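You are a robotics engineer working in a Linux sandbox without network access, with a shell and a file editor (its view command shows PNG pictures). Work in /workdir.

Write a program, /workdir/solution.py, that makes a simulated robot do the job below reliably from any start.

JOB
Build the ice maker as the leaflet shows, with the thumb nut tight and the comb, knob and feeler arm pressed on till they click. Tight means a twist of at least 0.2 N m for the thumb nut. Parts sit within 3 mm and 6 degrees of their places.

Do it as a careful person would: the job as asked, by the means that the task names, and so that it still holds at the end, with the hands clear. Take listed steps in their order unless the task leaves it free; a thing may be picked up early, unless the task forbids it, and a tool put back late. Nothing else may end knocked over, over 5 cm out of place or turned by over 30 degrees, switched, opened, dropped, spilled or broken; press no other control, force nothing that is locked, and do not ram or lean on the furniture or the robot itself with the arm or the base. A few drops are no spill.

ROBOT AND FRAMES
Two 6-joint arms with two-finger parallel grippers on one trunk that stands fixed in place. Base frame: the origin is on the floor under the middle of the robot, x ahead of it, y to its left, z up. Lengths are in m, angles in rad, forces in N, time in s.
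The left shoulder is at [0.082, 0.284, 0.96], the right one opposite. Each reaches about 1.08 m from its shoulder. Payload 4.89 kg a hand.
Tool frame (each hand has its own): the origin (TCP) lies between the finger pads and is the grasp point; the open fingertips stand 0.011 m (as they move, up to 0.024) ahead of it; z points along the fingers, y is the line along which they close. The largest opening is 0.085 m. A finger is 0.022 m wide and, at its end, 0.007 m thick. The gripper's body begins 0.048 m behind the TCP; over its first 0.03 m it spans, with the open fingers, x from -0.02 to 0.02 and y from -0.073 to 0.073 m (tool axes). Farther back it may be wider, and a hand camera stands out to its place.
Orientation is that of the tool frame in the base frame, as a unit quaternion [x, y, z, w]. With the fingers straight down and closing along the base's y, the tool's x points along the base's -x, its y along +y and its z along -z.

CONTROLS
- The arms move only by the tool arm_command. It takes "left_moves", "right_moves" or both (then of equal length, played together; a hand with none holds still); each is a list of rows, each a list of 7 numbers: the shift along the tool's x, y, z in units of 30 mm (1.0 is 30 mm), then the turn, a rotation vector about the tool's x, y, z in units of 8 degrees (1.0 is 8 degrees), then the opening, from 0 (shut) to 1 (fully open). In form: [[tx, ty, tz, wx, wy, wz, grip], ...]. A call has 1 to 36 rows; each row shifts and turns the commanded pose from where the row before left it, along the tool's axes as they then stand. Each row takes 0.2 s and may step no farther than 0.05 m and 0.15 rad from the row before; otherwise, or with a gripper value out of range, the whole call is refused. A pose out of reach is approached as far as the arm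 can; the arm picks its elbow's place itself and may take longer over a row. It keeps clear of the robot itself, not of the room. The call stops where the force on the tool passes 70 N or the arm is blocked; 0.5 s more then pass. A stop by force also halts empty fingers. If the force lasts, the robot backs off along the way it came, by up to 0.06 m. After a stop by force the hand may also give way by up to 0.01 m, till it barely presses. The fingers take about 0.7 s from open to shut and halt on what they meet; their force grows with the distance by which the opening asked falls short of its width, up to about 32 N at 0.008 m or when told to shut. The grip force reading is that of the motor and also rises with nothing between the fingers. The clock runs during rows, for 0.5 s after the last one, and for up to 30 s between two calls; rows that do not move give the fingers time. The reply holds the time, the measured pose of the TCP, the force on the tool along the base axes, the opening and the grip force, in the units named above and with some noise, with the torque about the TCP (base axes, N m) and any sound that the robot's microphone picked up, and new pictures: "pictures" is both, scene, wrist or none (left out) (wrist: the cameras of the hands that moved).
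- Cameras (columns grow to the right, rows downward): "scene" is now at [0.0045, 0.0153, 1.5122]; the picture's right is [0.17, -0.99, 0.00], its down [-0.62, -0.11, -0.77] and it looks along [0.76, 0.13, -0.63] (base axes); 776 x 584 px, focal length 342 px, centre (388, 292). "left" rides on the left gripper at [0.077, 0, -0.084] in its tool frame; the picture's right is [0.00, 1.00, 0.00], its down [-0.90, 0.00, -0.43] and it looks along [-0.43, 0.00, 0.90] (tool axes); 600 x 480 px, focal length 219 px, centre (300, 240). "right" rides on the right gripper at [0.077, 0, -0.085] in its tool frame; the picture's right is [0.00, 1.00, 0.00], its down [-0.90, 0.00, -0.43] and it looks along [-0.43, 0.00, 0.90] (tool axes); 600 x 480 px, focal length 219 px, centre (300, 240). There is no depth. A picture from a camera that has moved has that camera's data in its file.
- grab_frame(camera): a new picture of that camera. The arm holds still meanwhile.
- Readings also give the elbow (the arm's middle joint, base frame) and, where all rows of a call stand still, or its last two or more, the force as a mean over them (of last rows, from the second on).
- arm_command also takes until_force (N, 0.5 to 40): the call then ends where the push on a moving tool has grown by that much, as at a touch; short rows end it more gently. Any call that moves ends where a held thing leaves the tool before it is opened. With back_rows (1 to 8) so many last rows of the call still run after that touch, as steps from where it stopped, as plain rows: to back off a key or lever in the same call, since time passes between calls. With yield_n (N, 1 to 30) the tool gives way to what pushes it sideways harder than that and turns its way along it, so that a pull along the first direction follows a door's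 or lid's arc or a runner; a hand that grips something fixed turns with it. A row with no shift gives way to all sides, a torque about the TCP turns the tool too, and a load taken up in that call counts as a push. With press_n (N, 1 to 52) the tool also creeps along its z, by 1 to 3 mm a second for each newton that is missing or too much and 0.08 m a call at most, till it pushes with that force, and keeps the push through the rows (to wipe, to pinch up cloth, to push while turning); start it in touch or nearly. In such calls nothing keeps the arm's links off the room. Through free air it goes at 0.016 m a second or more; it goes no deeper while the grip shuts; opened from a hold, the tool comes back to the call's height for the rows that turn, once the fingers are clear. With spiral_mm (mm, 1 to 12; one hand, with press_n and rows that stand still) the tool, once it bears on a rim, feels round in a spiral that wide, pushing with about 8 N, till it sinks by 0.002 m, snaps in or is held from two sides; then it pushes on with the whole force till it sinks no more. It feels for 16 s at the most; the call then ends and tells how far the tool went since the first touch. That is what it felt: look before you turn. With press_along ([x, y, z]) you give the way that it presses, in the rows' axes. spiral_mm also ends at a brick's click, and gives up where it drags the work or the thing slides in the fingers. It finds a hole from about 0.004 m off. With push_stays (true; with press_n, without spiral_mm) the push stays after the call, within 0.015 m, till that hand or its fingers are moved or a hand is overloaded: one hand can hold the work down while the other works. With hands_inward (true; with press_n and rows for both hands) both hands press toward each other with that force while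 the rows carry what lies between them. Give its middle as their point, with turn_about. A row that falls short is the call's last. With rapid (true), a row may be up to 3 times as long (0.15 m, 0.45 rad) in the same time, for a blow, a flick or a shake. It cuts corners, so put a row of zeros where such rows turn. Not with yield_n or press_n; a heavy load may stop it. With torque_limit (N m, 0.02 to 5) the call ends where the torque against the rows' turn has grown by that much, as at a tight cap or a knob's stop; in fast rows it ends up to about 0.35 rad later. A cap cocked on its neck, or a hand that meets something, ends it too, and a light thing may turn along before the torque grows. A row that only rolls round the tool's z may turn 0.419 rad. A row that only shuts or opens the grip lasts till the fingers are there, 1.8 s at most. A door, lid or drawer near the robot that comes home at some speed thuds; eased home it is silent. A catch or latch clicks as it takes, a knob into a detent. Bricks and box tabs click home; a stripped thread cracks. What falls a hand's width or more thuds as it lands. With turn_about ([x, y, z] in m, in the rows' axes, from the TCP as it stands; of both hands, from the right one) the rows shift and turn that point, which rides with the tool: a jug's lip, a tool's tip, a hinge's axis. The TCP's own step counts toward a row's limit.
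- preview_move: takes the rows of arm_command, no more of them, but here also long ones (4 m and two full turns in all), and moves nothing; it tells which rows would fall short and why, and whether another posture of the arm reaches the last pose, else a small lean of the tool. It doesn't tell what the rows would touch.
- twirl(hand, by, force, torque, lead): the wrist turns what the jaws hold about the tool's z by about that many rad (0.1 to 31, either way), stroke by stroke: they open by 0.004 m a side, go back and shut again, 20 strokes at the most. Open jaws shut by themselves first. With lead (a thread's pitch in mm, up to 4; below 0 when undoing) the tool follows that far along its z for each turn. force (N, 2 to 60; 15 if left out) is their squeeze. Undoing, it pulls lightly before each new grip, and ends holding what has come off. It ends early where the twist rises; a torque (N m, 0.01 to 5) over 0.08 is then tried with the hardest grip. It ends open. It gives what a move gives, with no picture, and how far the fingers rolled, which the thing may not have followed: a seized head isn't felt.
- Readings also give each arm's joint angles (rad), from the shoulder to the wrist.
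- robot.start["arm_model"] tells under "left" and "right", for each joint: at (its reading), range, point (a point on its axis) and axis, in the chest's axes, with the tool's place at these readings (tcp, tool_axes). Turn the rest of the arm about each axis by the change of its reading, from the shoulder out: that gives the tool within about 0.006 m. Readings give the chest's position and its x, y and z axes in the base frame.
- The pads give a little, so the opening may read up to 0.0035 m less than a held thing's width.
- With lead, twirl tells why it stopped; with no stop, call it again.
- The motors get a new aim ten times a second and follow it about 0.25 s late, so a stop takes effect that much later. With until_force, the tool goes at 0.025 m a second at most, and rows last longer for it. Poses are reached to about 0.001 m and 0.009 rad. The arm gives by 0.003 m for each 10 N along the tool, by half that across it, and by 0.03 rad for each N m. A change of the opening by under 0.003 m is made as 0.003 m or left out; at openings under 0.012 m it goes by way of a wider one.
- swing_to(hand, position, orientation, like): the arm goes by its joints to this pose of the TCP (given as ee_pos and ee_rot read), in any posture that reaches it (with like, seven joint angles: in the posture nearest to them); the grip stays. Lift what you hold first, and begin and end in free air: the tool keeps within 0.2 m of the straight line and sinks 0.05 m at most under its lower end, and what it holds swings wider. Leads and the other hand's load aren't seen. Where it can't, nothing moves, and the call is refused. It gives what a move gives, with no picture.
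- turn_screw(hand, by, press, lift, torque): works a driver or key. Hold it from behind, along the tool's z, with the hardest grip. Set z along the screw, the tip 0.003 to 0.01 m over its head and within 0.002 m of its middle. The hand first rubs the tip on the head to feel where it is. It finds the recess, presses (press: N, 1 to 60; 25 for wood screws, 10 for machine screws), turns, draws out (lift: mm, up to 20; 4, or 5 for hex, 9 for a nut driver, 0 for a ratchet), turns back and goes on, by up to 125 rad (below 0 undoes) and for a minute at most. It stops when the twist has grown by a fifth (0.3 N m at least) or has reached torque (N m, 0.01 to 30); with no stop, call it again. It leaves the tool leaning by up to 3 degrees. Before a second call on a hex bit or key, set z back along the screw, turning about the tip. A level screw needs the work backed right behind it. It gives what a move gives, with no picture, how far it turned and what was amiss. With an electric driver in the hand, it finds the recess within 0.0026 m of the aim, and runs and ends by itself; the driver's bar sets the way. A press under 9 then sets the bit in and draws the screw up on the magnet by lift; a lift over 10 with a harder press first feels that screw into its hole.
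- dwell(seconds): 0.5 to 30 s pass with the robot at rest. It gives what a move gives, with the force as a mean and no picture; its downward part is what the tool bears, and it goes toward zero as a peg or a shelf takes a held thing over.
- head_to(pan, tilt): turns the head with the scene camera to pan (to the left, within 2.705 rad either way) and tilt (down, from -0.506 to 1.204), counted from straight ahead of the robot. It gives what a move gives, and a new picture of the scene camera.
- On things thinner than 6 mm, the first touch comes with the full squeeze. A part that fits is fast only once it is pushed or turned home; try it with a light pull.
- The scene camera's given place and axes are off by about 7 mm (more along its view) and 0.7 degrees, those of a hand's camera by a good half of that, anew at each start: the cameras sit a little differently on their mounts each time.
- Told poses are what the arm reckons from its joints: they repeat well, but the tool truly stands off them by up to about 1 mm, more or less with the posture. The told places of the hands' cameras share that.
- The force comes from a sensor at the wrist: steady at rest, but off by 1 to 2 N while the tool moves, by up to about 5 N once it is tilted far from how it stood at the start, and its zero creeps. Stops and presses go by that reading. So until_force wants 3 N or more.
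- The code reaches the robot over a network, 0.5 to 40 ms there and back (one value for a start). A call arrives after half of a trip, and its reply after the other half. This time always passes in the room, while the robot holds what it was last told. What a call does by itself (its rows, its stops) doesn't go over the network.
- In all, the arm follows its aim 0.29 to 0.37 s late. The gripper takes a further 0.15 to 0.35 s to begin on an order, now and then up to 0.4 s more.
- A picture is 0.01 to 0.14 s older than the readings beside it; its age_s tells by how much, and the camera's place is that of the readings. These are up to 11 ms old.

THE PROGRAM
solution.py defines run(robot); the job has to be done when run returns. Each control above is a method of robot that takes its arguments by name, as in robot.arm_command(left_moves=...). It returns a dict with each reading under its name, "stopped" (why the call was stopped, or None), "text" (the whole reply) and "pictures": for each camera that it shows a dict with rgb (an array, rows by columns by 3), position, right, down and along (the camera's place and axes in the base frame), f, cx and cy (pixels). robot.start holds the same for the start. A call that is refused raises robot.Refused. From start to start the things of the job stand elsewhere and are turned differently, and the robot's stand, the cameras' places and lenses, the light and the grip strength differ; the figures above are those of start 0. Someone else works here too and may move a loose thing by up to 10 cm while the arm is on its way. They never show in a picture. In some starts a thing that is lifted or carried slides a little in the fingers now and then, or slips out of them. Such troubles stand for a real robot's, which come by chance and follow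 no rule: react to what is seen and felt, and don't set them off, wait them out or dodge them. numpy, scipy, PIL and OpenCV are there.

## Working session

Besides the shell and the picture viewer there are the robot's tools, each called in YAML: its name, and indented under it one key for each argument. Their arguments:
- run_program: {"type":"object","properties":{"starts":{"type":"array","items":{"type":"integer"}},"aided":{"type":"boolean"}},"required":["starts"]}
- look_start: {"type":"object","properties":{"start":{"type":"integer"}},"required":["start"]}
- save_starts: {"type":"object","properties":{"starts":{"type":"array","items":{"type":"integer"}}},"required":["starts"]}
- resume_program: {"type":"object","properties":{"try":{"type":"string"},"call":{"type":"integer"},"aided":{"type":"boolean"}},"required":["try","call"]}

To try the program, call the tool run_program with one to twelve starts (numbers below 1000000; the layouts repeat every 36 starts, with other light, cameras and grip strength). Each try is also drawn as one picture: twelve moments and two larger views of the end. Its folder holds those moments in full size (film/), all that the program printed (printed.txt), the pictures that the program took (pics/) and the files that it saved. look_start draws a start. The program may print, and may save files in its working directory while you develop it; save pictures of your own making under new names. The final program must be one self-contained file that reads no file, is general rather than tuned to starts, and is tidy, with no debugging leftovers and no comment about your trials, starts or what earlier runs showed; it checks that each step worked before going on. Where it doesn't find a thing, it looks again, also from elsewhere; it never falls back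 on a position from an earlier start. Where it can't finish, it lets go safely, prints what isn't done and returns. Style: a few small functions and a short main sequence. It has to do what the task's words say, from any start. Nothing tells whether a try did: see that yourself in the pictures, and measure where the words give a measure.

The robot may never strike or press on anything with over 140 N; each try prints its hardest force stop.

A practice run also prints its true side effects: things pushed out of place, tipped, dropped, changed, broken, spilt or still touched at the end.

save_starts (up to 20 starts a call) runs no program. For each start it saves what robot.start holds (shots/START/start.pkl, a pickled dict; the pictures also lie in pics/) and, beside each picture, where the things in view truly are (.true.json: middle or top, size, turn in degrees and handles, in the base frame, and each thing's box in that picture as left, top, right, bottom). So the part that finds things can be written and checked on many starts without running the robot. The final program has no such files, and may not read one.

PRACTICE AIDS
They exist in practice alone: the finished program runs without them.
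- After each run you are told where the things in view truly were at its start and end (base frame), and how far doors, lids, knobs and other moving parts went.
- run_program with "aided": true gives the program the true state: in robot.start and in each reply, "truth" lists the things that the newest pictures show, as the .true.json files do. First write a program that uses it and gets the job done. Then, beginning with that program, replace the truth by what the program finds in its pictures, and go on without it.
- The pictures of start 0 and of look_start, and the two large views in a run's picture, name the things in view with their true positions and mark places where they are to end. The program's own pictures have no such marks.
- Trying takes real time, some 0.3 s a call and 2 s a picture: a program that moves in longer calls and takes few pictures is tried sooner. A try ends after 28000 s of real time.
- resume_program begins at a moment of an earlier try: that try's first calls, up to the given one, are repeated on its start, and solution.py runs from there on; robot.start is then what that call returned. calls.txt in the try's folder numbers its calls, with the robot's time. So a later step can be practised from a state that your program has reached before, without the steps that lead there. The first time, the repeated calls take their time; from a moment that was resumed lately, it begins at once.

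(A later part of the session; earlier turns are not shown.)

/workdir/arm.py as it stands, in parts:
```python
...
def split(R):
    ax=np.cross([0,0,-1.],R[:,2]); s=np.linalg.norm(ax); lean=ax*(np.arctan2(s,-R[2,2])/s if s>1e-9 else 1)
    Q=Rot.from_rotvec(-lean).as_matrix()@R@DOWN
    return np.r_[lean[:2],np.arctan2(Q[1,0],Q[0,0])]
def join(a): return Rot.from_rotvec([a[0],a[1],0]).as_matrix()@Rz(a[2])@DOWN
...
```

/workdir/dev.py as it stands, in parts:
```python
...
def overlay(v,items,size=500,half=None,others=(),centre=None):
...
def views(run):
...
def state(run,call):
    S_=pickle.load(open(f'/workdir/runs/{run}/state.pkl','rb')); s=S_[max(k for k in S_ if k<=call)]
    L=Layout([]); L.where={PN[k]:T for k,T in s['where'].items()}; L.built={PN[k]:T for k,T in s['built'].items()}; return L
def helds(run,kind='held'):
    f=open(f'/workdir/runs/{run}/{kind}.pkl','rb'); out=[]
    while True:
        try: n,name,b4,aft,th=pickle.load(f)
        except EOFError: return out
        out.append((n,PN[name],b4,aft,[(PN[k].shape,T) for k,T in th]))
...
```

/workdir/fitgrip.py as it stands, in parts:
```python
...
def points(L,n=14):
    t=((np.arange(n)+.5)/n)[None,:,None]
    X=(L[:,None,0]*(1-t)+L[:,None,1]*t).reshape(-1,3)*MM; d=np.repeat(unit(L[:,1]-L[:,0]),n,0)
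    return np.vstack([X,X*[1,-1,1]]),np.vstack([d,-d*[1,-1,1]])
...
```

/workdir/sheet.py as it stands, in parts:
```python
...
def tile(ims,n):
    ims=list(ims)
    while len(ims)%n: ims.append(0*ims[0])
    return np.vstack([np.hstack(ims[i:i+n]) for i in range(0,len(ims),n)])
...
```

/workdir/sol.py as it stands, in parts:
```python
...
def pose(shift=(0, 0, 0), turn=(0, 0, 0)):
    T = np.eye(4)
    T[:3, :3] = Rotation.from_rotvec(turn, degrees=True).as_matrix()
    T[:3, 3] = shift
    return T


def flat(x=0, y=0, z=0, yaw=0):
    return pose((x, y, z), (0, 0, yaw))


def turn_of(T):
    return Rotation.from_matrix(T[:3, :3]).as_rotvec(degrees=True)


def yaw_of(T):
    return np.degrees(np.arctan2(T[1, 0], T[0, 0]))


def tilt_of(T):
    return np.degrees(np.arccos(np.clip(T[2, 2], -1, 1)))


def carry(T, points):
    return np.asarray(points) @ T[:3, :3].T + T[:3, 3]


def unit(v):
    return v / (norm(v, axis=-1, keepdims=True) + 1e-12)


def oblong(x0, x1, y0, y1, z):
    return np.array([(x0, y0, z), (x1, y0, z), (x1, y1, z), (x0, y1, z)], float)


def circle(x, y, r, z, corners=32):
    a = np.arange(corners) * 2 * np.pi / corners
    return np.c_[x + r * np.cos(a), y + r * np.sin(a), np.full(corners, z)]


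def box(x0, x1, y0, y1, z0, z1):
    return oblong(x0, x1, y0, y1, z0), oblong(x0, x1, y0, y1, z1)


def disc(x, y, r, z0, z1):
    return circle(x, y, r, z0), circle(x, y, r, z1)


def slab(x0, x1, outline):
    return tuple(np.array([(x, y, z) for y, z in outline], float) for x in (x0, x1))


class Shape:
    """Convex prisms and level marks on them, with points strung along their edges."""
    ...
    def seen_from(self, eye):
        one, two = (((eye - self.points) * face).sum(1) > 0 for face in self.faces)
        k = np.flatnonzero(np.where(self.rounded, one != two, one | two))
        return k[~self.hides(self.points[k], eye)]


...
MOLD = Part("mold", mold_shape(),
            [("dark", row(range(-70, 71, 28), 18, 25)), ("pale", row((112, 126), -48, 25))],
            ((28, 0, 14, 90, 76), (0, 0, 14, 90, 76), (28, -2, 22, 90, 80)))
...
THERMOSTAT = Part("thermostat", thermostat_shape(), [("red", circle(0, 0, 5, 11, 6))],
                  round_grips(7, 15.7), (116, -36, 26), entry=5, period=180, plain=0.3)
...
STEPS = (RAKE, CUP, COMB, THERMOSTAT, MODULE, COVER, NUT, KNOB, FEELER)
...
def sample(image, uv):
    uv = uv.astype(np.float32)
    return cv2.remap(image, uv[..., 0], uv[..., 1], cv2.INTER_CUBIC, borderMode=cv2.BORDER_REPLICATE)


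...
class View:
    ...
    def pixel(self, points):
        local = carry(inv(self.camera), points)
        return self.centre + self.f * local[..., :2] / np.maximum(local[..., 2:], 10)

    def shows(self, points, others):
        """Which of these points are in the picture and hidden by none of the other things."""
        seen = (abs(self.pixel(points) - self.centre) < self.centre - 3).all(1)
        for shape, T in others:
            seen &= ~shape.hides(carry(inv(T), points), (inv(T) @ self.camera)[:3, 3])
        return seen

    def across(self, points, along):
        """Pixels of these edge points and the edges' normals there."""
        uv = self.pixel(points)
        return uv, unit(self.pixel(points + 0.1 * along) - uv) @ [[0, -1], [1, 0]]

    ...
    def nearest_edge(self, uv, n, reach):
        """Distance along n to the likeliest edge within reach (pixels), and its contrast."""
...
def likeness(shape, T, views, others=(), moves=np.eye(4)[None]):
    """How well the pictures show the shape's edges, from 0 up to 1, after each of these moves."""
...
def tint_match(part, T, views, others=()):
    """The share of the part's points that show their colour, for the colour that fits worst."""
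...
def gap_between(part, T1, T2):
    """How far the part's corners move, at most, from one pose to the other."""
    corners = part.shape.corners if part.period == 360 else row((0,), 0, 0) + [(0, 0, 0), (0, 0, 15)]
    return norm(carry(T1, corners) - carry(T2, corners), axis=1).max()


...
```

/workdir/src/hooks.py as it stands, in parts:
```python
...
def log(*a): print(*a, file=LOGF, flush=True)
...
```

```bash
cd /workdir && ./lg 013_start3 150 | grep -v "^ detect [^m]" | awk '/==pick.*mold/{p=1} p' | grep -v "^ sight [^ms]" | cut -c1-140 | head -90
```

```text
==pick 31 mold ('left', 80, array([ 25.54,   0.  ,  29.52,   0.  , 170.  ,  -0.  ]))
 sight mold 0.76 d [-0.21 -0.3   0.09 -0.    0.11  0.04] [884.75  85.24 885.06  -0.16   0.47 -89.99]
 sight mold 0.77 d [ 0.24  0.23  0.06  0.13 -0.11 -0.02] [884.99  85.   885.12  -0.15   0.28 -90.  ]
 sight mold 0.74 d [-0.54  0.16  2.06 -0.14  0.06 -0.05] [795.1   75.51 884.95  -0.12   0.47 -90.15]
==pick 42 ejector rake ('left', 0, array([ -0. ,   0. ,  26.8,   0. , 180. ,  -0. ]))
==insert 52 left [ 0.  0. 34.  0.  0.  0.]
 held ejector rake 0.74 d [ 0.01 -0.1  -0.2   0.38  0.26 -0.11] [795.42  75.31 984.74  -0.04   1.01 -89.98]
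 sight mold 0.7 d [ 0.02  0.12 -0.38 -0.08  0.08  0.01] [795.22  75.5  884.57  -0.12   0.59 -90.14]
 held ejector rake 0.76 d [ 0.21 -0.01  1.99  0.01  0.29  0.01] [795.28  75.82 934.15  -0.22   0.89 -89.98]
 sight mold 0.74 d [-0.29  0.01  0.38 -0.13 -0.02  0.06] [795.23  75.78 884.96  -0.23   0.68 -90.08]
 lowered ejector rake 1.1 [-0.04  0.2   1.1   0.27  0.19  0.02]
 sight mold 0.76 d [ 0.02 -0.06 -0.    0.11 -0.1  -0.06] [795.18  75.76 884.96  -0.22   0.51 -90.15]
 inspect ejector rake [-0.04 -0.2   1.23 -0.75 -0.04 -0.17] 0.68
==put_in 62 fill cup
==pick 62 fill cup ('left', 0, array([ -0.  ,   0.  ,  45.37,   0.  , 180.  ,  -0.  ]))
==insert 69 left [-102.    0.   20.    0.    0.    0.]
 held fill cup 0.73 d [ 0.2  -0.02  4.14  0.08 -0.24 -0.11] [796.53 177.61 980.99  -0.56   0.33 -89.93]
 detect mold 0.13 [768.49 114.87 884.84   0.05   0.07  60.55]
 sight mold 0.6 d [ 0.72  0.02 -0.18  0.03 -0.13 -0.1 ] [795.19  75.04 884.77  -0.3    0.38 -90.25]
 held fill cup 0.8 d [ 0.1  -0.   -0.14  0.01  0.08 -0.04] [795.54 178.03 926.13  -0.24   0.64 -90.25]
 detect mold 0.09 [762.93 111.77 885.16  -0.04  -0.03  55.61]
 sight mold 0.64 d [-0.03 -0.21 -0.17  0.01 -0.08 -0.01] [794.99  75.08 884.61  -0.35   0.31 -90.26]
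 lowered fill cup 1.16 [-0.03  0.51  1.17  0.17  0.03  0.08]
 detect mold 0.27 [797.47  75.27 885.39  -0.    -0.02  89.59]
 sight mold 0.64 d [ 0.44  0.37 -0.12  0.05  0.12  0.01] [795.35  74.63 884.48  -0.22   0.37 -90.24]
 inspect fill cup [-1.04  0.18  2.02  0.33 -0.06 -0.06] 0.87
==put_in 79 stripper comb
==pick 79 stripper comb ('left', 0, array([  -0.  ,   17.8 ,   32.73, -127.28,  127.28,    0.  ]))
 sight stripper comb 0.85 d [ 0.18 -0.28  0.53  0.04 -0.01  0.09] [781.45 442.24 885.5    0.25  -0.13 -99.43]
 sight stripper comb 0.8 d [-0.04  0.09  0.08 -0.11 -0.17 -0.07] [781.55 442.27 885.59   0.02  -0.15 -99.51]
==recover 85 Mishap('the fingers met something on their way to the stripper comb')
==survey 91
 detect mold 0.74 [795.34  74.98 884.81  -0.26   0.14 -90.19]
==put_in 104 stripper comb
==pick 104 stripper comb ('left', 0, array([  -0.  ,   17.8 ,   32.73, -127.28,  127.28,    0.  ]))
 sight stripper comb 0.85 d [-0.02 -0.01  0.87  0.01 -0.04  0.04] [781.77 442.27 885.59   0.31  -0.17 -99.42]
 sight stripper comb 0.81 d [ 0.22 -0.35 -0.23 -0.1  -0.09 -0.01] [781.39 442.11 885.36   0.16  -0.16 -99.43]
==insert 113 left [  0.  -36.   28.5   0.    0.    0. ]
 held stripper comb 0.78 d [ 0.15  0.06 -0.33  0.03  0.59 -0.1 ] [758.99  75.53 984.74  -0.56   0.22 -90.27]
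 detect mold 0.61 [795.81  75.02 884.89  -0.17   0.09 -90.34]
 sight mold 0.62 d [-0.04  0.43  0.04  0.03 -0.01 -0.15] [795.77  75.02 884.84  -0.24   0.11 -90.34]
 held stripper comb 0.86 d [-0.    0.06 -0.02 -0.06  0.05 -0.02] [759.79  75.58 927.37  -0.56   0.28 -90.25]
 detect mold 0.62 [795.8   74.9  884.61  -0.5    0.16 -90.49]
 sight mold 0.63 d [-0.05 -0.15 -0.01 -0.1  -0.09 -0.05] [795.62  75.07 884.83  -0.39   0.12 -90.39]
 lowered stripper comb 1.38 [ 0.03 -0.07  1.38 -0.34 -0.03  0.16]
 sight mold 0.73 d [ 0.1   0.01 -0.04  0.03  0.04  0.03] [795.62  74.97 884.79  -0.33   0.12 -90.35]
 inspect stripper comb [ 0.05 -0.35  2.29 -1.08 -0.04  0.11] 0.91
==press 124 stripper comb
 detect mold 0.39 [795.12  75.22 884.71  -0.19  -0.15 -90.16]
 sight mold 0.63 d [-0.2  -0.29 -0.05  0.02 -0.03  0.03] [795.33  75.17 884.74  -0.34   0.08 -90.33]
 lowered None 2.04 [-0.31 -0.09 -2.05 -0.51  0.08  0.02]
==put_in 133 thermostat
==pick 133 thermostat ('left', 0, array([  -0.  ,   -0.  ,   30.78, -109.58,  142.8 ,    0.  ]))
==insert 140 left [116. -36.  26.   0.   0.   0.]
 held thermostat 0.57 d [-0.01  0.07  0.05  0.02 -0.14  0.  ] [759.95 -40.37 986.5   -0.65  -0.04 -90.15]
 sight mold 0.71 d [-0.05 -0.15  0.11  0.03  0.16  0.13] [795.18  75.22 884.85  -0.2    0.18 -90.19]
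 held thermostat 0.55 d [-0.03 -0.01  0.03  0.01 -0.07  0.  ] [759.05 -40.41 920.97  -0.27   0.36 -90.18]
 detect mold 0.09 [694.37  66.74 884.93   0.04  -0.02 -81.58]
==recover 144 Mishap('the mold is not where it was')
==set_down 144 left [ 760.   -100.    885.      0.      0.    179.82]
 held thermostat 0.5 d [ 0.02  0.07  0.03  0.01 -0.04 -0.  ] [ 760.5  -100.62  985.27   -2.52    2.27  179.83]
 lowered thermostat -0.86 [-0.07  0.18 -0.86  0.06 -0.13 -0.03]
==survey 154
 detect mold 0.7 [795.21  74.87 885.04  -0.27   0.17 -90.17]
==put_in 167 thermostat
==pick 167 thermostat ('right', 0, array([ -0.  ,  -0.  ,  30.78, -90.  , 155.88,   0.  ]))
==insert 178 right [116. -36.  26.   0.   0.   0.]
 held thermostat 0.54 d [-0.02 -0.03  0.06  0.01 -0.16  0.  ] [759.39 -40.66 984.5   -0.33  -0.09 -89.95]
 detect mold 0.62 [797.71  74.76 885.13   0.37   0.22 -91.14]
 sight mold 0.62 d [ 0.11  2.5   0.11  0.38  0.44 -0.96] [797.71  74.76 885.13   0.37   0.22 -91.14]
 held thermostat 0.54 d [ 0.03 -0.04  0.09 -0.01 -0.15  0.  ] [759.57 -40.15 920.92   0.37  -0.18 -91.33]
 detect mold 0 None
 sight mold 0.59 d [-0.1  -1.21 -0.87 -0.13 -0.55  0.5 ] [796.5   74.89 884.26  -0.17  -0.11 -90.64]
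 lowered thermostat 1.17 [-0.08  0.27  1.17 -0.09 -0.07 -0.11]
 detect mold 0.62 [795.51  75.33 885.25  -0.03   0.02 -90.19]
 sight mold 0.15 d [-0.43 -1.    0.99  0.    0.18  0.45] [795.51  75.33 885.25  -0.03   0.02 -90.19]
 inspect thermostat [-1.11 -0.5   2.12  0.22  0.71 -0.4 ] 0.62
==put_in 189 drive module
==pick 189 drive module ('right', 0, array([  -0.  ,   -0.  ,   48.09, -127.28,  127.28,    0.  ]))
==insert 196 right [119.   4.  26.   0.   0.   0.]
 held drive module 0.71 d [ 0.17 -0.1  -0.27  0.04 -0.92 -0.08] [799.2  -43.66 986.43   0.9   -0.28 -89.85]
 sight mold 0.73 d [ 0.12  0.46 -0.25  0.11  0.06 -0.04] [795.98  75.2  885.     0.1   -0.02 -90.23]
 held drive module 0.69 d [ 0.31  0.01 -0.48  0.03 -0.35 -0.02] [798.9  -44.12 924.71   0.26  -0.58 -90.34]
 sight mold 0.72 d [ 0.03 -0.43  0.27 -0.02 -0.03  0.06] [795.55  75.18 885.27   0.06  -0.02 -90.17]
 lowered drive module 1.0 [ 0.18  0.21  1.    0.06  0.13 -0.18]
 sight mold 0.74 d [-0.06  0.06 -0.1   0.07  0.01 -0.02] [795.61  75.24 885.17   0.13  -0.07 -90.2 ]
 inspect drive module [ 0.42 -0.35  1.15  0.13 -0.19 -0.44] 0.73
==put_in 206 head cover
==pick 206 head cover ('right', 0, array([  -0.  ,   -0.  ,   42.91, -127.28,  127.28,    0.  ]))
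==insert 216 right [116.   0.  26.   0.   0.   0.]
```

```bash
cd /workdir && sed -n '/^    8[0-5] /p' runs/013_start3/log.txt | cut -c1-200; echo; tail -32 runs/013_start3/log.txt | cut -c1-230; cat > dbg.py <<'E'
from dev import *
V=views('013_start3'); H={h[0]:h for h in helds('013_start3','sight')}
ns=[h[0] for h in helds('013_start3') if h[1] is THERMOSTAT]; print(ns)
ims=[]
L=state('013_start3',140); M=L.where[MOLD]
for n in (ns[1],ns[3],ns[4],ns[4]+1):
    th=H[n][4] if n in H else H[ns[0]][4]
    print(n,likeness(MOLD.shape,M,[V[n]],th),tint_match(MOLD,M,[V[n]],th),[[sample(V[n].rgb,V[n].pixel(carry(M,p))[None])[0].round().astype(int).tolist()] for c,p in MOLD.tints])
    ims.append(overlay(V[n],[(MOLD.shape,M)],700,others=th))
cv2.imwrite('v/a.png',tile(ims,2))
E
python dbg.py
```

```text
    80 l 167.0 [ 799.   439.1 1008.3] [ 0.1 -0.  -9.5] w84.6/0 F [-0.1 -0.8  0.5] T [0.13, -0.04, 0.01]  
    81 l 167.9 [ 799.   438.9 1008.4] [ 0.1 -0.  -9.6] w84.6/0 F [-0.1 -0.9  0.3] T [0.13, -0.04, 0.01]  
    82 l 169.8 [799.5 439.  929. ] [-0.3 -0.7 -9.6] w52.6/0 F [-0.3 -0.6  0.9] T [0.1, -0.04, 0.03]  
    83 l 170.6 [799.5 439.  929.1] [-0.3 -0.7 -9.6] w52.6/0 F [-0.2 -0.7  0.8] T [0.1, -0.04, 0.03]  
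    84 l 171.6 [798.9 439.  929. ] [ 0.2 -0.1 -9.6] w52.6/0 F [-0.2 -0.6  0. ] T [0.08, -0.04, 0.02]  
    85 l 173.2 [798.9 439.5 922.4] [ 0.1  0.3 -9.1] w52.6/0 F [-0.2 -1.1  1.5] T [0.12, -0.01, 0.02] stopped in row 4 (left hand): the force on the tool changed by as much as was asked; the commanded 

==insert 236 right [116.   38.   66.5   0.    0.   90. ]
    237 r 465.3 [ 832.9  -40.3 1013.2] [ 0.  -0.2 14.7] w24.6/53 F [ 0.2 -0.2  0.3] T [0.04, 0.02, 0.0]  
    238 r 466.2 [ 833.1  -40.2 1013.2] [ 0.  -0.2 14.7] w24.6/53 F [0.2 0.  0.5] T [0.01, 0.02, -0.01]  
  view 66
 held thumb nut 0.84 d [-0.08  0.07  0.07  0.02  0.15  0.  ] [832.79 -40.22 985.    -0.08   0.2   -0.21]
 detect mold 0.57 [796.03  76.7  883.83   0.04   0.63 -89.96]
 sight mold 0.56 d [-0.85  0.52 -0.86 -0.21  0.34  0.21] [795.99  76.34 884.23   0.02   0.38 -90.03]
    239 r 468.3 [ 833.8  -39.9 1000.9] [ 0.  -0.2 14.7] w24.6/53 F [ 0.1 -0.2 -0.1] T [0.04, 0.0, -0.01]  
    240 r 469.2 [ 833.8  -39.9 1000.5] [ 0.  -0.2 14.7] w24.6/52 F [ 0.  -0.1 -0.3] T [0.03, -0.01, -0.02]  
  view 67
 held thumb nut 0.83 d [-0.03  0.02  0.05  0.01  0.11 -0.  ] [833.51 -39.9  972.26  -0.12   0.28  -0.21]
 detect mold 0.31 [792.66  74.16 884.61   0.21   0.08 -86.74]
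 sight mold 0.57 d [-0.81 -0.08 -0.64 -0.1   0.21  0.06] [795.91  77.16 883.59   0.11   0.62 -89.97]
    241 r 471.3 [835.6 -39.8 997.4] [ 0.8 -0.2 15.1] w24.6/53 F [0.1 0.5 0.3] T [-0.06, 0.0, 0.0]  
    242 r 472.2 [834.5 -39.9 997.1] [ 0.8 -0.2 15.1] w24.6/52 F [0.  0.2 0.1] T [-0.01, -0.02, -0.01]  
    243 r 475.1 [834.4 -40.2 985.2] [ 0.7 -0.1 15.1] w24.6/53 F [1.  0.  1.4] T [-0.08, 0.02, 0.02] stopped in row 12 (right hand): the force on the tool changed by as much as was asked; the commanded pose now  
 lowered thumb nut 8.02 [-0.31 -0.45  8.02  0.1   0.    0.03]
    244 r 476.0 [835.4 -38.7 995.5] [-0.2 -0.5 15.1] w24.6/53 F [  0.    0.8 -10. ] T [-0.47, -0.26, -0.03]  
    245 r 476.9 [835.2 -38.9 996.3] [-0.2 -0.6 15.1] w24.6/52 F [  0.    0.5 -10.1] T [-0.45, -0.27, -0.03]  
  view 68
 held thumb nut 0.76 d [ 0.28  0.06  0.03  0.03 -0.05  0.  ] [834.78 -39.04 968.02  -0.37  -0.1    0.15]
 detect mold 0.25 [796.6   75.26 885.32  -0.12   0.02 -89.39]
==recover 245 Mishap('the mold is not where it was')
    246 l 479.0 [ 521.9  481.5 1079.5] [ 0.2 -0.1 -0.5] w85.0/0 F [-0.5 -0.4  0. ] T [0.06, -0.07, 0.0]  
    247 l 480.1 [ 521.9  481.5 1079.5] [ 0.2 -0.1 -0.5] w85.0/0 F [-0.7 -0.4  0.1] T [0.06, -0.1, 0.0]  
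    248 l 480.9 [ 521.9  481.5 1079.5] [ 0.2 -0.1 -0.5] w85.0/0 F [-0.5 -0.3  0.1] T [0.04, -0.08, 0.0]  
==set_down 248 right [ 880.   -100.    885.      0.      0.    -29.94]
    249 r 483.7 [ 880.2 -100.8 1015.2] [  2.2  -3.3 -14.5] w23.8/53 F [-0.9  0.5 -6.2] T [0.15, 0.01, 0.03]  
    250 r 484.6 [ 880.2 -100.7 1015.4] [  2.2  -3.3 -14.5] w23.8/53 F [-0.5 -0.2 -5.9] T [0.13, -0.01, 0.01]  
  view 69
 held thumb nut 0.64 d [  0.29  -0.04  -1.03  -0.01 -12.9   -0.  ] [882.67 -99.77 988.33   3.05 -15.22 -29.65]
    251 r 486.1 [ 880.  -101.4  985.2] [  2.    1.3 -15.2] w24.2/52 F [2.6 0.5 5.9] T [-0.21, -0.07, -0.01]  
[40, 41, 42, 51, 52]
41 0.6099331521607776 0.0 [[[[93, 99, 101], [95, 101, 104], [91, 95, 98], [67, 70, 70], [44, 46, 48], [92, 96, 98]]], [[[61, 62, 59], [62, 60, 59]]]]
51 0.7210065428964135 0.8 [[[[97, 99, 98], [92, 94, 93], [137, 139, 140], [171, 175, 176], [180, 182, 177], [154, 155, 152]]], [[[151, 153, 153], [147, 150, 150]]]]
52 0.6587735281134999 0.8 [[[[182, 184, 186], [179, 180, 181], [200, 204, 207], [193, 198, 200], [143, 144, 143], [136, 137, 135]]], [[[108, 106, 104], [127, 125, 120]]]]
53 0.7231857889462588 0.8 [[[[98, 99, 99], [91, 94, 92], [152, 154, 154], [184, 188, 191], [177, 179, 177], [160, 161, 158]]], [[[135, 136, 134], [147, 149, 149]]]]
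```

View /workdir/v/a.png

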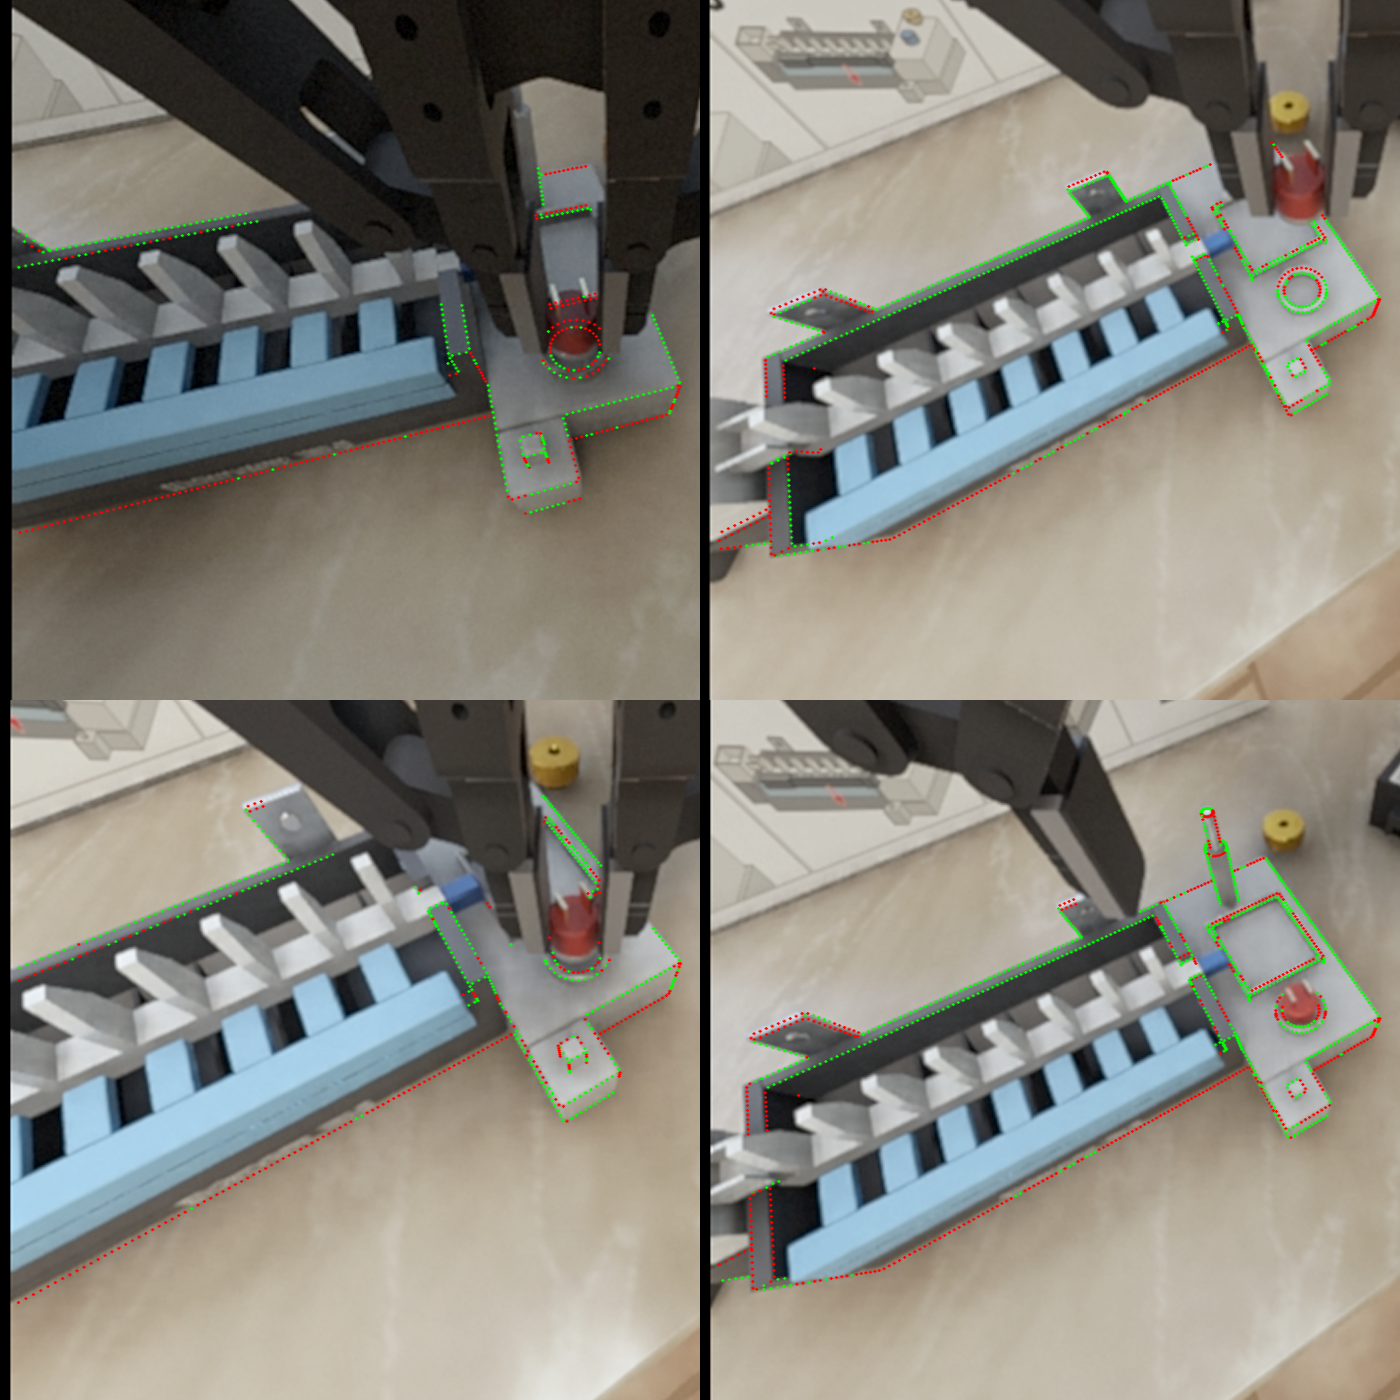

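```bash
cd /workdir && cat > st.py <<'E'
import sys,re,glob,collections
low=collections.defaultdict(list); ins=collections.defaultdict(list)
for d in sorted(sum((glob.glob(f'/workdir/runs/{a}*') for a in sys.argv[1:]),[])):
    mode=''; ev=[]; last=''
    for l in open(d+'/log.txt'):
        if l.startswith('=='): mode=l.split()[0]
        if l.startswith('==put_in'): last=' '.join(l.split()[2:])
        if l.startswith('==recover'): ev.append('%s@%s[%s]'%(l.split("'")[1] if "'" in l else l,l.split()[1],last.split()[-1]))
        m=re.match(r' lowered (.*?) (-?[\d.]+) \[',l)
        if m and mode!='==set_down': low[(m[1] if m[1]!='None' else 'press '+last)].append(round(float(m[2]),1))
        m=re.match(r' inspect (.*?) \[(.*?)\] (-?[\d.]+)',l)
        if m: ins[m[1]].append(round(float(m[2].split()[2]),1))
        m=re.match(r' held (.*?) (-?[\d.]+) d \[(.*?)\]',l)
        if m:
            v=[float(x) for x in m[3].split()]
            if max(map(abs,v[:3]))>1.2 or abs(v[4])>2: ev.append('slid %s %s x%.1f z%.1f r%.1f'%(m[1].split()[-1],m[2],v[0],v[2],v[4]))
    print(d.split('/')[-1],'; '.join(ev))
for k in low: print(k,low[k],'insp',ins.get(k,''))
E
python st.py 013; ./lg 013_start5 | grep -B8 -A3 "recover" | cut -c1-150; grep -A24 "==tighten" runs/013_start5/log.txt | cut -c1-200 | head -22; grep -A16 "==press.*feeler" runs/013_start5/log.txt | cut -c1-170
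```

```text
013_start2 slid rake 0.67 x-0.3 z2.7 r0.0; slid cover 0.87 x-0.1 z5.3 r-0.2
013_start3 slid rake 0.76 x0.2 z2.0 r0.3; slid cup 0.73 x0.2 z4.1 r-0.2; the fingers met something on their way to the stripper comb@85[comb]; the mold is not where it was@144[thermostat]; the mold is not where it was@245[nut]; slid nut 0.64 x0.3 z-1.0 r-12.9
013_start4 the fill cup has been moved@61[cup]; the mold is not where it was@247[arm]
013_start5 slid module 0.73 x0.6 z6.1 r-2.1; the mold has been moved@240[knob]
ejector rake [0.5, 1.1, 0.3, 0.7] insp [1.3, 1.2, 0.5, 0.5]
fill cup [0.1, 1.2, 0.6, 0.2] insp [0.4, 2.0, 1.5, 0.2]
stripper comb [1.7, 1.4, 0.9, 1.2] insp [2.5, 2.3, 1.9, 1.7]
press stripper comb [2.1, 2.0, 2.0, 1.6] insp 
thermostat [-0.1, 1.2, 1.0, 0.2] insp [2.2, 2.1, 4.7, 3.7]
drive module [0.8, 1.0, 0.7, 1.1] insp [1.5, 1.1, 1.2, 1.0]
head cover [0.7, 0.3, 0.6, 0.6] insp [0.3, 0.4, 0.2, 0.6]
thumb nut [5.8, 8.0, 5.8, 6.6] insp [0.4, 7.0, 1.4]
size knob [2.0, 1.0, 1.8] insp [3.8, 3.8, 3.3]
press size knob [3.0, 2.8, 2.6] insp 
feeler arm [1.6, 2.0, 9.5, 2.0] insp [-2.4, -0.4, -3.0]
press feeler arm [3.2, 3.2, 3.9] insp 
 held size knob 0.65 d [-0.21  0.02  0.45  0.    0.   -0.  ] [ 862.26 -121.92  984.4    -0.23   -0.08   -6.09]
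 lowered size knob 0.0 [ 0.3  -0.23  0.   -0.05 -0.1  -0.1 ]
==pick 231 size knob ('right', 0, array([ -0.  ,   0.  ,  27.11,   0.  , 180.  ,  -0.  ]))
 sight size knob 0.85 d [ 0.81  0.1   0.1  -0.01  0.   -0.  ] [ 880.82 -119.99  885.1    -0.01    0.     -6.38]
 sight size knob 0.74 d [-0.29 -0.05  0.06 -0.    0.01 -0.  ] [ 880.52 -120.01  885.17   -0.01    0.01   -6.38]
==insert 238 right [119.   -8.   66.5   0.    0.   90. ]
 held size knob 0.65 d [-0.05 -0.03  0.23  0.   -0.02  0.  ] [786.86 -42.23 984.74  -0.01  -0.03   0.03]
 detect mold 0.62 [804.75  80.2  884.06  -0.03  -0.1  -95.48]
==recover 240 Moved('the mold has been moved')
==set_down 243 right [ 780.   -100.    885.      0.      0.    -89.89]
 held size knob 0.67 d [-0.08  0.02  0.16  0.    0.08  0.  ] [ 779.64 -100.49  984.17   -0.01    0.18  -89.68]
 lowered size knob 0.08 [ 0.48 -0.18  0.08 -0.17 -0.28  0.29]
==tighten 204 thumb nut
    205 r 371.1 [ 832.9  -39.2 1009.6] [ 0.1  0.3 -0.2] w85.3/0 F [ 0.3 -0.2  0.2] T [0.06, 0.03, 0.01]  
    206 r 372.1 [ 833.   -39.2 1009.5] [ 0.1  0.3 -0.2] w85.3/0 F [ 0.  -0.3  0.2] T [0.09, -0.01, 0.01]  
  view 50
 sight mold 0.65 d [-0.75  0.34 -0.16 -0.    0.05  0.04] [794.22  77.33 884.    -0.1    0.27 -89.98]
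    207 r 373.7 [ 833.   -39.2 1009.6] [ 0.1  0.3 -0.2] w34.1/0 F [-0.3 -0.5  0.1] T [0.11, -0.05, 0.02]  
    208 r 374.8 [832.6 -39.4 998.4] [0.1 0.2 0.3] w34.1/0 F [-0.2 -0.3  0.2] T [0.05, -0.02, 0.0]  
    209 r 375.7 [832.4 -38.4 998.2] [0.1 0.2 0.3] w34.1/0 F [-0.6 -0.2  0.3] T [0.05, -0.07, 0.0]  
    210 r 376.7 [832.4 -38.6 998.4] [ 0.1  0.3 -0.2] w34.1/0 F [-0.4  0.1  0.2] T [0.0, -0.05, 0.01]  
    211 r 377.6 [833.2 -39.1 984.2] [ 0.1  0.3 -0.2] w34.1/0 F [ 0.  -0.2  0.4] T [0.06, 0.0, 0.01]  
    212 r 378.5 [832.9 -39.1 983.2] [0.1 0.2 0.3] w34.1/0 F [-0.2 -0.1  0.3] T [0.04, -0.05, 0.0]  
    213 r 446.1 [831.8 -38.5 980.7] [  -0.5   -0.1 -129.3] w37.5/0 F [-0.3 -0.1  0.2] T [0.04, -0.05, 0.0]  {'fingers rolled': 17.977, 'strokes': 7}
    214 r 514.1 [831.7 -38.5 977.3] [  -0.3   -0.3 -129.3] w37.5/0 F [-0.3  0.1  0.2] T [0.02, -0.07, 0.01]  {'fingers rolled': 15.708, 'strokes': 6}
    215 r 551.6 [832.  -38.6 976.9] [-0.1 -0.1 26.9] w37.2/0 F [-0.3 -0.2  0.3] T [0.07, -0.05, 0.01] the twist at the wrist rose to the torque asked for {'fingers rolled': 4.363, 'strokes': 4}
    216 r 552.7 [832.  -38.6 976.9] [-0.1 -0.1 26.9] w41.2/0 F [ 0.  -0.2  0.1] T [0.06, 0.0, 0.01]  
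    217 r 554.0 [ 831.5  -38.6 1009. ] [-0.1 -0.1 26.9] w41.2/0 F [-0.4 -0.2 -0.4] T [0.06, -0.08, -0.01]  
==put_in 217 size knob
==shift 217 size knob [794.22  77.33 884.    -0.1    0.27 -89.98]
==pick 217 size knob ('right', 80, array([ -3.96,  -1.06,  28.31, -22.2 , 168.62,   1.94]))
    218 r 557.1 [ 883.1 -113.8 1009.3] [  1.3 -10.    8.4] w85.3/0 F [-0.4 -0.1 -0.6] T [0.04, -0.12, 0.0]  
    219 r 558.1 [ 883.1 -113.5 1009.3] [  1.3 -10.    8.4] w85.3/0 F [-0.4 -0.2 -0.5] T [0.06, -0.11, 0.02]  
  view 51
==press 300 feeler arm
    301 r 701.4 [ 729.9   -7.8 1009.4] [ 0.1  0.3 -5.6] w85.3/0 F [-0.4  0.2  0.2] T [0.0, -0.07, 0.0]  
    302 r 702.3 [ 729.9   -7.8 1009.4] [ 0.1  0.3 -5.5] w85.3/0 F [-0.6  0.   0.2] T [0.02, -0.08, 0.0]  
  view 70
 detect mold 0.07 [784.45  58.28 884.7   -0.07  -0.09 -96.24]
 sight mold 0.6 d [-0.37  1.38 -0.85 -0.2   0.49  0.45] [806.25  81.13 883.19   0.02   0.77 -95.16]
    303 r 705.1 [ 729.9   -7.8 1009.4] [ 0.1  0.3 -5.5] w0.0/38 F [-0.4  0.1  0.2] T [0.03, -0.06, 0.0]  
    304 r 706.6 [731.4 -10.  957.3] [ 0.5  0.4 -5. ] w0.0/38 F [-0.2 -0.4  0.3] T [0.09, -0.04, 0.01]  
    305 r 707.5 [731.   -8.8 957.8] [ 0.4  0.4 -5.2] w0.0/38 F [-0.3 -0.2  0.1] T [0.07, -0.06, 0.01]  
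    306 r 708.5 [731.1  -9.1 957.9] [ 0.4  0.4 -5.2] w0.0/38 F [-0.2 -0.3  0.1] T [0.08, -0.03, 0.02]  
    307 r 710.3 [732.4  -9.4 953.6] [ 0.4  0.4 -5.2] w0.0/38 F [ 0.  -0.4  1.6] T [0.07, -0.04, 0.01] stopped in row 7 (right hand): the force on the tool changed by as m
 lowered None 3.88 [-0.93 -0.17 -3.89  0.15 -0.02 -0.  ]
    308 r 712.6 [732.5  -9.6 953.2] [ 0.4  0.2 -5.2] w0.0/37 F [-1.4 -1.5 14.8] T [0.03, 0.02, 0.01]  
    309 r 715.0 [732.   -9.7 952.4] [ 0.4  0.3 -5.2] w0.0/37 F [-4.1 -4.7 24.6] T [-0.07, 0.1, 0.04]  {'heard': 'snap'}
    310 r 716.7 [732.1 -10.  995.3] [ 0.6  0.5 -5.2] w0.0/38 F [-0.2  0.1 -0.4] T [0.05, -0.05, 0.01]  
```

```bash
cd /workdir && cat > refit.py <<'E'
from dev import *
import sys
class Pm(dict):
    def __call__(s,k,v=0): return s.setdefault(k,v)
def mold(p):
    xo,xi,yo,yf,H,sw,sz=p('xo',85.),p('xi',79.),p('yo',38.),p('yf',38.),p('H',45.7),p('sw',4.4),p('sz',33.7)
    ph=p('ph',25.); sl=p('sl',15.5); sy=p('sy',19.4); sx=p('sx',-102.); sh=p('sh',35.7); fh=p('frh',30.7)
    f=(p('f0',98.8),p('f1',139.2),p('f2',-18.3),p('f3',26.3)); fi=p('fi',1.8); si=p('si',2.6); tx,ty=p('tx',116.),p('ty',38.); gx,gy,g=p('gx',96.),p('gy',-67.),p('g',3.)
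    S=[box(-xi,xi,-yf,p('fw',-33.7),0,p('fh',35.5)),box(-xi,xi,p('bw',33.),yo,0,H),box(sx-sl,sx+sl,-sy,sy,0,sh),
       box(p('px0',85.3),p('px1',146.6),p('py0',-55.7),p('py1',55.7),0,ph),box(p('bx0',85.2),p('bx1',106.6),p('by0',-77.7),p('by1',-55.8),0,p('bh',25.)),box(gx-g,gx+g,gy-g,gy+g,p('bh'),p('gh',36.7)),
       box(*f,ph,fh),disc(p('rx',116.),p('ry',-36.),p('rr',11.2),ph,p('rh',30.7)),disc(tx,ty,p('tr',4.8),ph,p('th',63.5)),disc(tx,ty,p('tr2',2.4),p('th'),p('th2',82.7))]
    for s in (1,-1):
        S+=[box(s*xi,s*xo,-yf,yo,0,sz),box(s*p('t0',46.4),s*p('t1',63.6),yo,p('taby',40.6),p('tabz',29.7),p('tabh',65.2))]
        Y=yo if s>0 else yf
        S+=[slab(a,b,[(s*Y,sz),(s*Y,H),(s*(sw+1.9),H),(s*sw,H-1.9),(s*sw,sz)]) for a,b in ((-xo,-xi),(xi,xo))]
    M=[oblong(sx-sl+si,sx+sl-si,-sy+si,sy-si,sh),oblong(f[0]+fi,f[1]-fi,f[2]+fi,f[3]-fi,fh),circle(p('rx'),p('ry'),p('ri',8.3),p('rh'))]
    return Shape(S,M,blank=box(-80,80,-35,34,-1,31))
def rake(p):
    w,h,L,e,t=p('w',6.),p('h',8.9),p('L',78.4),p('e',4.),p('t',2.1)
    blade=[(-w,h),(w,h),(w,p('z1',19.6)),(p('w2',2.1),p('H',30.8)),(-p('w2'),p('H')),(-w,p('z1'))]
    return Shape([box(-L,L,-w,w,0,h),box(-p('x1',85.),-L,-e,e,0,p('eh',7.8)),box(L,p('x1'),-e,e,0,p('eh')),box(p('x1'),p('x2',98.),-p('be',3.4),p('be'),0,p('bh',6.7))]+[slab(x-t,x+t,blade) for x in p('pitch',19.7)*np.arange(-3.5,4)])
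def cup(p):
    a,b,H,z,w,sy,sx,s0,s1,s2=p('a',15.),p('b',19.),p('H',45.9),p('z',17.),p('w',2.2),p('sy',8.),p('sx',29.1),p('s0',28.8),p('s1',30.8),p('s2',38.7)
    return Shape([box(-a,a,-b,b,z,H),box(-p('fa',10.9),p('fa'),-p('fb',14.7),p('fb'),0,z),box(a,sx,-sy,sy,s0,s1),box(a,sx,-sy,-p('si',6.),s1,s2),box(a,sx,p('si'),sy,s1,s2)],[oblong(-a+w,a-w,-b+w,b-w,H)])
def comb(p):
    L,w,H,g=p('L',74.8),p('w',5.9),p('H',16.5),p('g',2.8); gz=p('gz',8.)
    return Shape([box(-L,L,-w,w,gz,H),box(-L,L,-w,-g,0,gz),box(-L,L,g,w,0,gz)]+[box(x-p('t',4.9),x+p('t'),w,p('y1',23.8),p('z0',14.4),H) for x in p('pitch',19.7)*np.arange(-3,4)])
def thermo(p):
    r,z=p('r',7.9),14.6
    return Shape([disc(0,0,r,0,z),(circle(0,0,r,z),circle(0,0,p('r2',6.9),p('H',16.)))],[circle(0,0,r,p('foot',2.6))]+[oblong(s*p('x',3.9)-p('t',.8),s*p('x')+p('t'),-p('w',3.1),p('w'),p('H2',23.5)) for s in (-1,1)],gap=1.3)
def module(p):
    a,b,H,sy=p('a',17.8),p('b',19.7),p('H',35.8),p('sy',-12.); fx,y0,y1,y2,y3,f0,f1,f2=p('fx',-26.8),p('y0',-12.4),p('y1',-8.5),p('y2',.5),p('y3',4.4),p('f0',8.3),p('f1',17.4),p('f2',23.5)
    return Shape([box(-a,a,-b,b,0,H),disc(0,sy,p('cr',4.1),H,p('ch',40.2)),disc(0,sy,p('sr',3.),p('ch'),p('sh',50.4)),box(fx,-a,y0,y3,f1,f2),box(fx,-a,y0,y1,f0,f1),box(fx,-a,y2,y3,f0,f1)],[oblong(-p('lx',15.1),p('lx'),p('l0',3.7),p('l1',12.1),H)])
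def cover(p):
    a,b,H=p('a',27.),p('b',52.),p('H',40.3)
    return Shape([box(-a,a,-b,b,0,H)],[circle(p('x1',0.),p('y1',37.8),p('r1',3.6),H),circle(p('x2',3.),p('y2',-8.1),p('r2',4.8),H)])
def nut(p):
    r=p('r',12.4); z=p('z',6.2)
    return Shape([disc(0,0,r,z,15.4),(circle(0,0,r,15.4),circle(0,0,p('rt',11.6),p('H',16.8))),disc(0,0,p('r2',4.9),0,z)],[circle(0,0,p('hole',3.2),p('H'))])
def knob(p):
    r=p('r',10.9); return Shape([disc(0,0,r,0,13.6),(circle(0,0,r,13.6),circle(0,0,p('r2',9.9),p('H',15.)))])
def feeler(p):
    a=p('a',7.9); return Shape([box(-a,a,-a,a,0,p('H',17.3)),box(p('x1',-105.5),-a,-p('w',2.8),p('w'),p('z0',.5),p('z1',12.1)),box(p('x0',-139.2),p('x1'),-p('pw',7.6),p('pw'),0,p('ph',11.7))])
FN=dict(zip((MOLD,)+STEPS,(mold,rake,cup,comb,thermo,module,cover,nut,knob,feeler)))
def samples(part,runs):
    for run in runs:
        V=views(run); first=True
        for n,p,b4,aft,th in helds(run,'sight'):
            if p is part and gap_between(p,b4,aft)<3 and tilt_of(aft)<3:
                V[n].rgb=V[n].rgb.copy(); yield dict(v=V[n],T=aft,o=th,T0=flat(*aft[:2,3],885,yaw_of(aft)),sp=(30,30,.25,.1,.1,30),ab=None)
        del V
def solve(part,runs,its=(2,2,1.5,1.5,1.5,1.5)):
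    SM=list(samples(part,runs)); p=Pm(); FN[part](p); keys=list(p); p0=np.array([p[k] for k in keys])
    if len(SM)>110: SM=[SM[i] for i in np.random.default_rng(0).permutation(len(SM))[:110]]
    for s in SM: s['ab']=pose(carry(s['T0'],part.shape.middle)); s['m']=np.r_[(inv(s['ab'])@s['T']@inv(s['T0'])@s['ab'])[:3,3],turn_of(s['T']@inv(s['T0']))]
    for reach in its:
        sh=FN[part](p); D=[]
        for k in keys:
            for e in (1e-3,-1e-3,1e-5):
                q=Pm(p); q[k]+=e; s2=FN[part](q)
                if len(s2.points)==len(sh.points): D.append((s2.points-sh.points)/e); break
            else: D.append(0*sh.points)
        D=np.clip(np.array(D),-4,4); n=len(keys); HH=np.eye(n)*2; bb=-2*(np.array([p[k] for k in keys])-p0); keep=[]; lk=[]
        for s in SM:
            v=s['v']; T=s['ab']@pose(s['m'][:3],s['m'][3:])@inv(s['ab'])@s['T0']; s['T']=T
            k=sh.seen_from((inv(T)@v.camera)[:3,3]); P=carry(T,sh.points[k]); A=sh.along[k]@T[:3,:3].T
            ok=v.shows(P,[v.hand,*s['o']])&(abs((unit(P-v.camera[:3,3])*A).sum(1))<.96); k,P,A=k[ok],P[ok],A[ok]
            if len(k)<5: continue
            uv,nn=v.across(P,A); off,c=v.nearest_edge(uv,nn,reach); w=c**2/(c**2+64)/(1+(4*off/reach)**2)
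            dep=carry(inv(v.camera),P)[:,2:]; push=np.c_[v.f*nn,-(nn*(uv-v.centre)).sum(1)]/dep@v.camera[:3,:3].T
            J=np.c_[push,np.radians(np.cross(P-s['ab'][:3,3],push))]; Jd=np.einsum('kpi,pi->pk',D[:,k],push@T[:3,:3])
            st=np.diag(1/np.square(s['sp'])); Hi=inv(J.T*w@J+st); b=J.T@(w*off)-st@s['m']; C=J.T*w@Jd
            HH+=Jd.T*w@Jd-C.T@Hi@C; bb+=Jd.T@(w*off)-C.T@Hi@b; keep.append((s,Hi,b,C)); lk.append(float(likeness(sh,T,[v],s['o'])))
        d=np.linalg.solve(HH,bb)
        for k,x in zip(keys,d): p[k]+=x
        for s,Hi,b,C in keep: s['m']=s['m']+Hi@(b-C@d)
        if reach==its[0] and 'l0' not in locals(): l0=np.mean(lk)
    m=np.array([s['m'] for s in SM])
    print(part.name,len(SM),'likeness %.3f->%.3f min %.2f'%(l0,np.mean(lk),min(lk)),'z',m[:,2].mean().round(2),m[:,2].std().round(2),'tilt',m[:,3:5].mean(0),m[:,3:5].std(0))
    print('  ',' '.join('%s=%.1f(%+.1f)'%(k,p[k],p[k]-a) for k,a in zip(keys,p0)))
    return p,SM
if __name__=='__main__':
    runs=[d.split('/')[-1] for a in sys.argv[1].split(',') for d in sorted(glob.glob(f'/workdir/runs/{a}*'))]
    for part in FN:
        if len(sys.argv)>2 and part.name.split()[-1] not in sys.argv[2:]: continue
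        p,SM=solve(part,runs)
        if part is MOLD:
            sh=FN[part](p); cv2.imwrite('v/a.png',tile([overlay(s['v'],[(sh,s['T'])],750,others=s['o']) for s in sorted(SM,key=lambda s:len(s['o']))[::len(SM)//4][:4]],2))
E
time python refit.py 013
```

```text
mold 110 likeness 0.769->0.770 min 0.63 z 0.01 0.23 tilt [0.01 0.02] [0.06 0.02]
   xo=85.6(+0.6) xi=79.3(+0.3) yo=38.1(+0.1) yf=37.9(-0.1) H=44.5(-1.2) sw=4.3(-0.1) sz=32.8(-0.9) ph=24.1(-0.9) sl=15.4(-0.1) sy=19.3(-0.1) sx=-102.3(-0.3) sh=36.5(+0.8) frh=29.7(-1.0) f0=99.2(+0.4) f1=140.0(+0.8) f2=-18.5(-0.2) f3=26.5(+0.2) fi=2.0(+0.2) si=2.6(-0.0) tx=116.6(+0.6) ty=38.2(+0.2) gx=96.6(+0.6) gy=-67.4(-0.4) g=3.0(-0.0) fw=-33.9(-0.2) fh=35.7(+0.2) bw=33.3(+0.3) px0=85.9(+0.6) px1=147.4(+0.8) py0=-56.0(-0.3) py1=55.7(-0.0) bx0=85.9(+0.7) bx1=107.3(+0.7) by0=-78.1(-0.4) by1=-55.8(-0.0) bh=23.8(-1.2) gh=35.9(-0.8) rx=116.7(+0.7) ry=-36.3(-0.3) rr=11.3(+0.1) rh=29.6(-1.1) tr=4.9(+0.1) th=62.1(-1.4) tr2=2.0(-0.4) th2=81.9(-0.8) t0=46.9(+0.5) t1=63.7(+0.1) taby=40.8(+0.2) tabz=29.7(+0.0) tabh=64.8(-0.4) ri=8.4(+0.1)
ejector rake 8 likeness 0.563->0.556 min 0.46 z 0.01 0.05 tilt [0. 0.] [0.01 0.01]
   w=6.1(+0.1) h=9.1(+0.2) L=78.5(+0.1) e=4.2(+0.2) t=2.2(+0.1) z1=19.9(+0.3) w2=2.0(-0.1) H=31.0(+0.2) x1=85.1(+0.1) eh=7.8(-0.0) x2=98.0(+0.0) be=3.2(-0.2) bh=6.5(-0.2) pitch=19.7(+0.0)
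fill cup 9 likeness 0.781->0.787 min 0.72 z -0.0 0.05 tilt [0.01 0.  ] [0.01 0.01]
   a=15.1(+0.1) b=19.1(+0.1) H=45.5(-0.4) z=16.7(-0.3) w=2.3(+0.1) sy=8.1(+0.1) sx=29.3(+0.2) s0=29.4(+0.6) s1=30.9(+0.1) s2=38.6(-0.1) fa=10.8(-0.1) fb=15.1(+0.4) si=6.3(+0.3)
stripper comb 10 likeness 0.853->0.867 min 0.84 z -0.01 0.11 tilt [-0.01  0.01] [0.01 0.02]
   L=74.6(-0.2) w=5.8(-0.1) H=16.9(+0.4) g=2.8(+0.0) gz=8.0(+0.0) pitch=19.8(+0.1) t=4.8(-0.1) y1=23.8(+0.0) z0=14.5(+0.1)
thermostat 10 likeness 0.699->0.736 min 0.68 z -0.0 0.01 tilt [-0. -0.] [0. 0.]
   r=7.7(-0.2) r2=7.4(+0.5) H=15.4(-0.6) foot=2.5(-0.1) x=4.0(+0.1) t=0.8(-0.0) w=3.3(+0.2) H2=23.2(-0.3)
drive module 10 likeness 0.819->0.816 min 0.73 z -0.0 0.06 tilt [-0.  0.] [0.01 0.01]
   a=17.9(+0.1) b=19.2(-0.5) H=36.3(+0.5) sy=-11.9(+0.1) fx=-26.7(+0.1) y0=-12.2(+0.2) y1=-8.5(+0.0) y2=0.5(+0.0) y3=4.3(-0.1) f0=8.1(-0.2) f1=17.4(-0.0) f2=23.6(+0.1) cr=4.2(+0.1) ch=40.3(+0.1) sr=2.9(-0.1) sh=50.0(-0.4) lx=15.3(+0.2) l0=3.8(+0.1) l1=12.4(+0.3)
head cover 8 likeness 0.932->0.931 min 0.89 z -0.0 0.23 tilt [-0. -0.] [0.   0.02]
   a=27.0(-0.0) b=52.0(+0.0) H=40.3(-0.0) x1=-0.0(-0.0) y1=37.9(+0.1) r1=3.2(-0.4) x2=2.9(-0.1) y2=-8.2(-0.1) r2=4.6(-0.2)
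thumb nut 10 likeness 0.852->0.851 min 0.82 z 0.0 0.01 tilt [ 0. -0.] [0. 0.]
   r=12.5(+0.1) z=6.2(-0.0) rt=12.1(+0.5) H=17.0(+0.2) r2=4.9(+0.0) hole=3.1(-0.1)
size knob 10 likeness 0.810->0.829 min 0.76 z -0.01 0.02 tilt [-0. -0.] [0. 0.]
   r=11.2(+0.3) r2=10.0(+0.1) H=14.9(-0.1)
feeler arm 10 likeness 0.809->0.818 min 0.78 z 0.01 0.04 tilt [ 0. -0.] [0.01 0.  ]
   a=7.8(-0.1) H=17.4(+0.1) x1=-105.8(-0.3) w=2.8(+0.0) z0=0.6(+0.1) z1=12.0(-0.1) x0=-139.2(-0.0) pw=7.7(+0.1) ph=11.9(+0.2)
real	0m42.896s
user	1m2.039s
sys	0m0.968s
```

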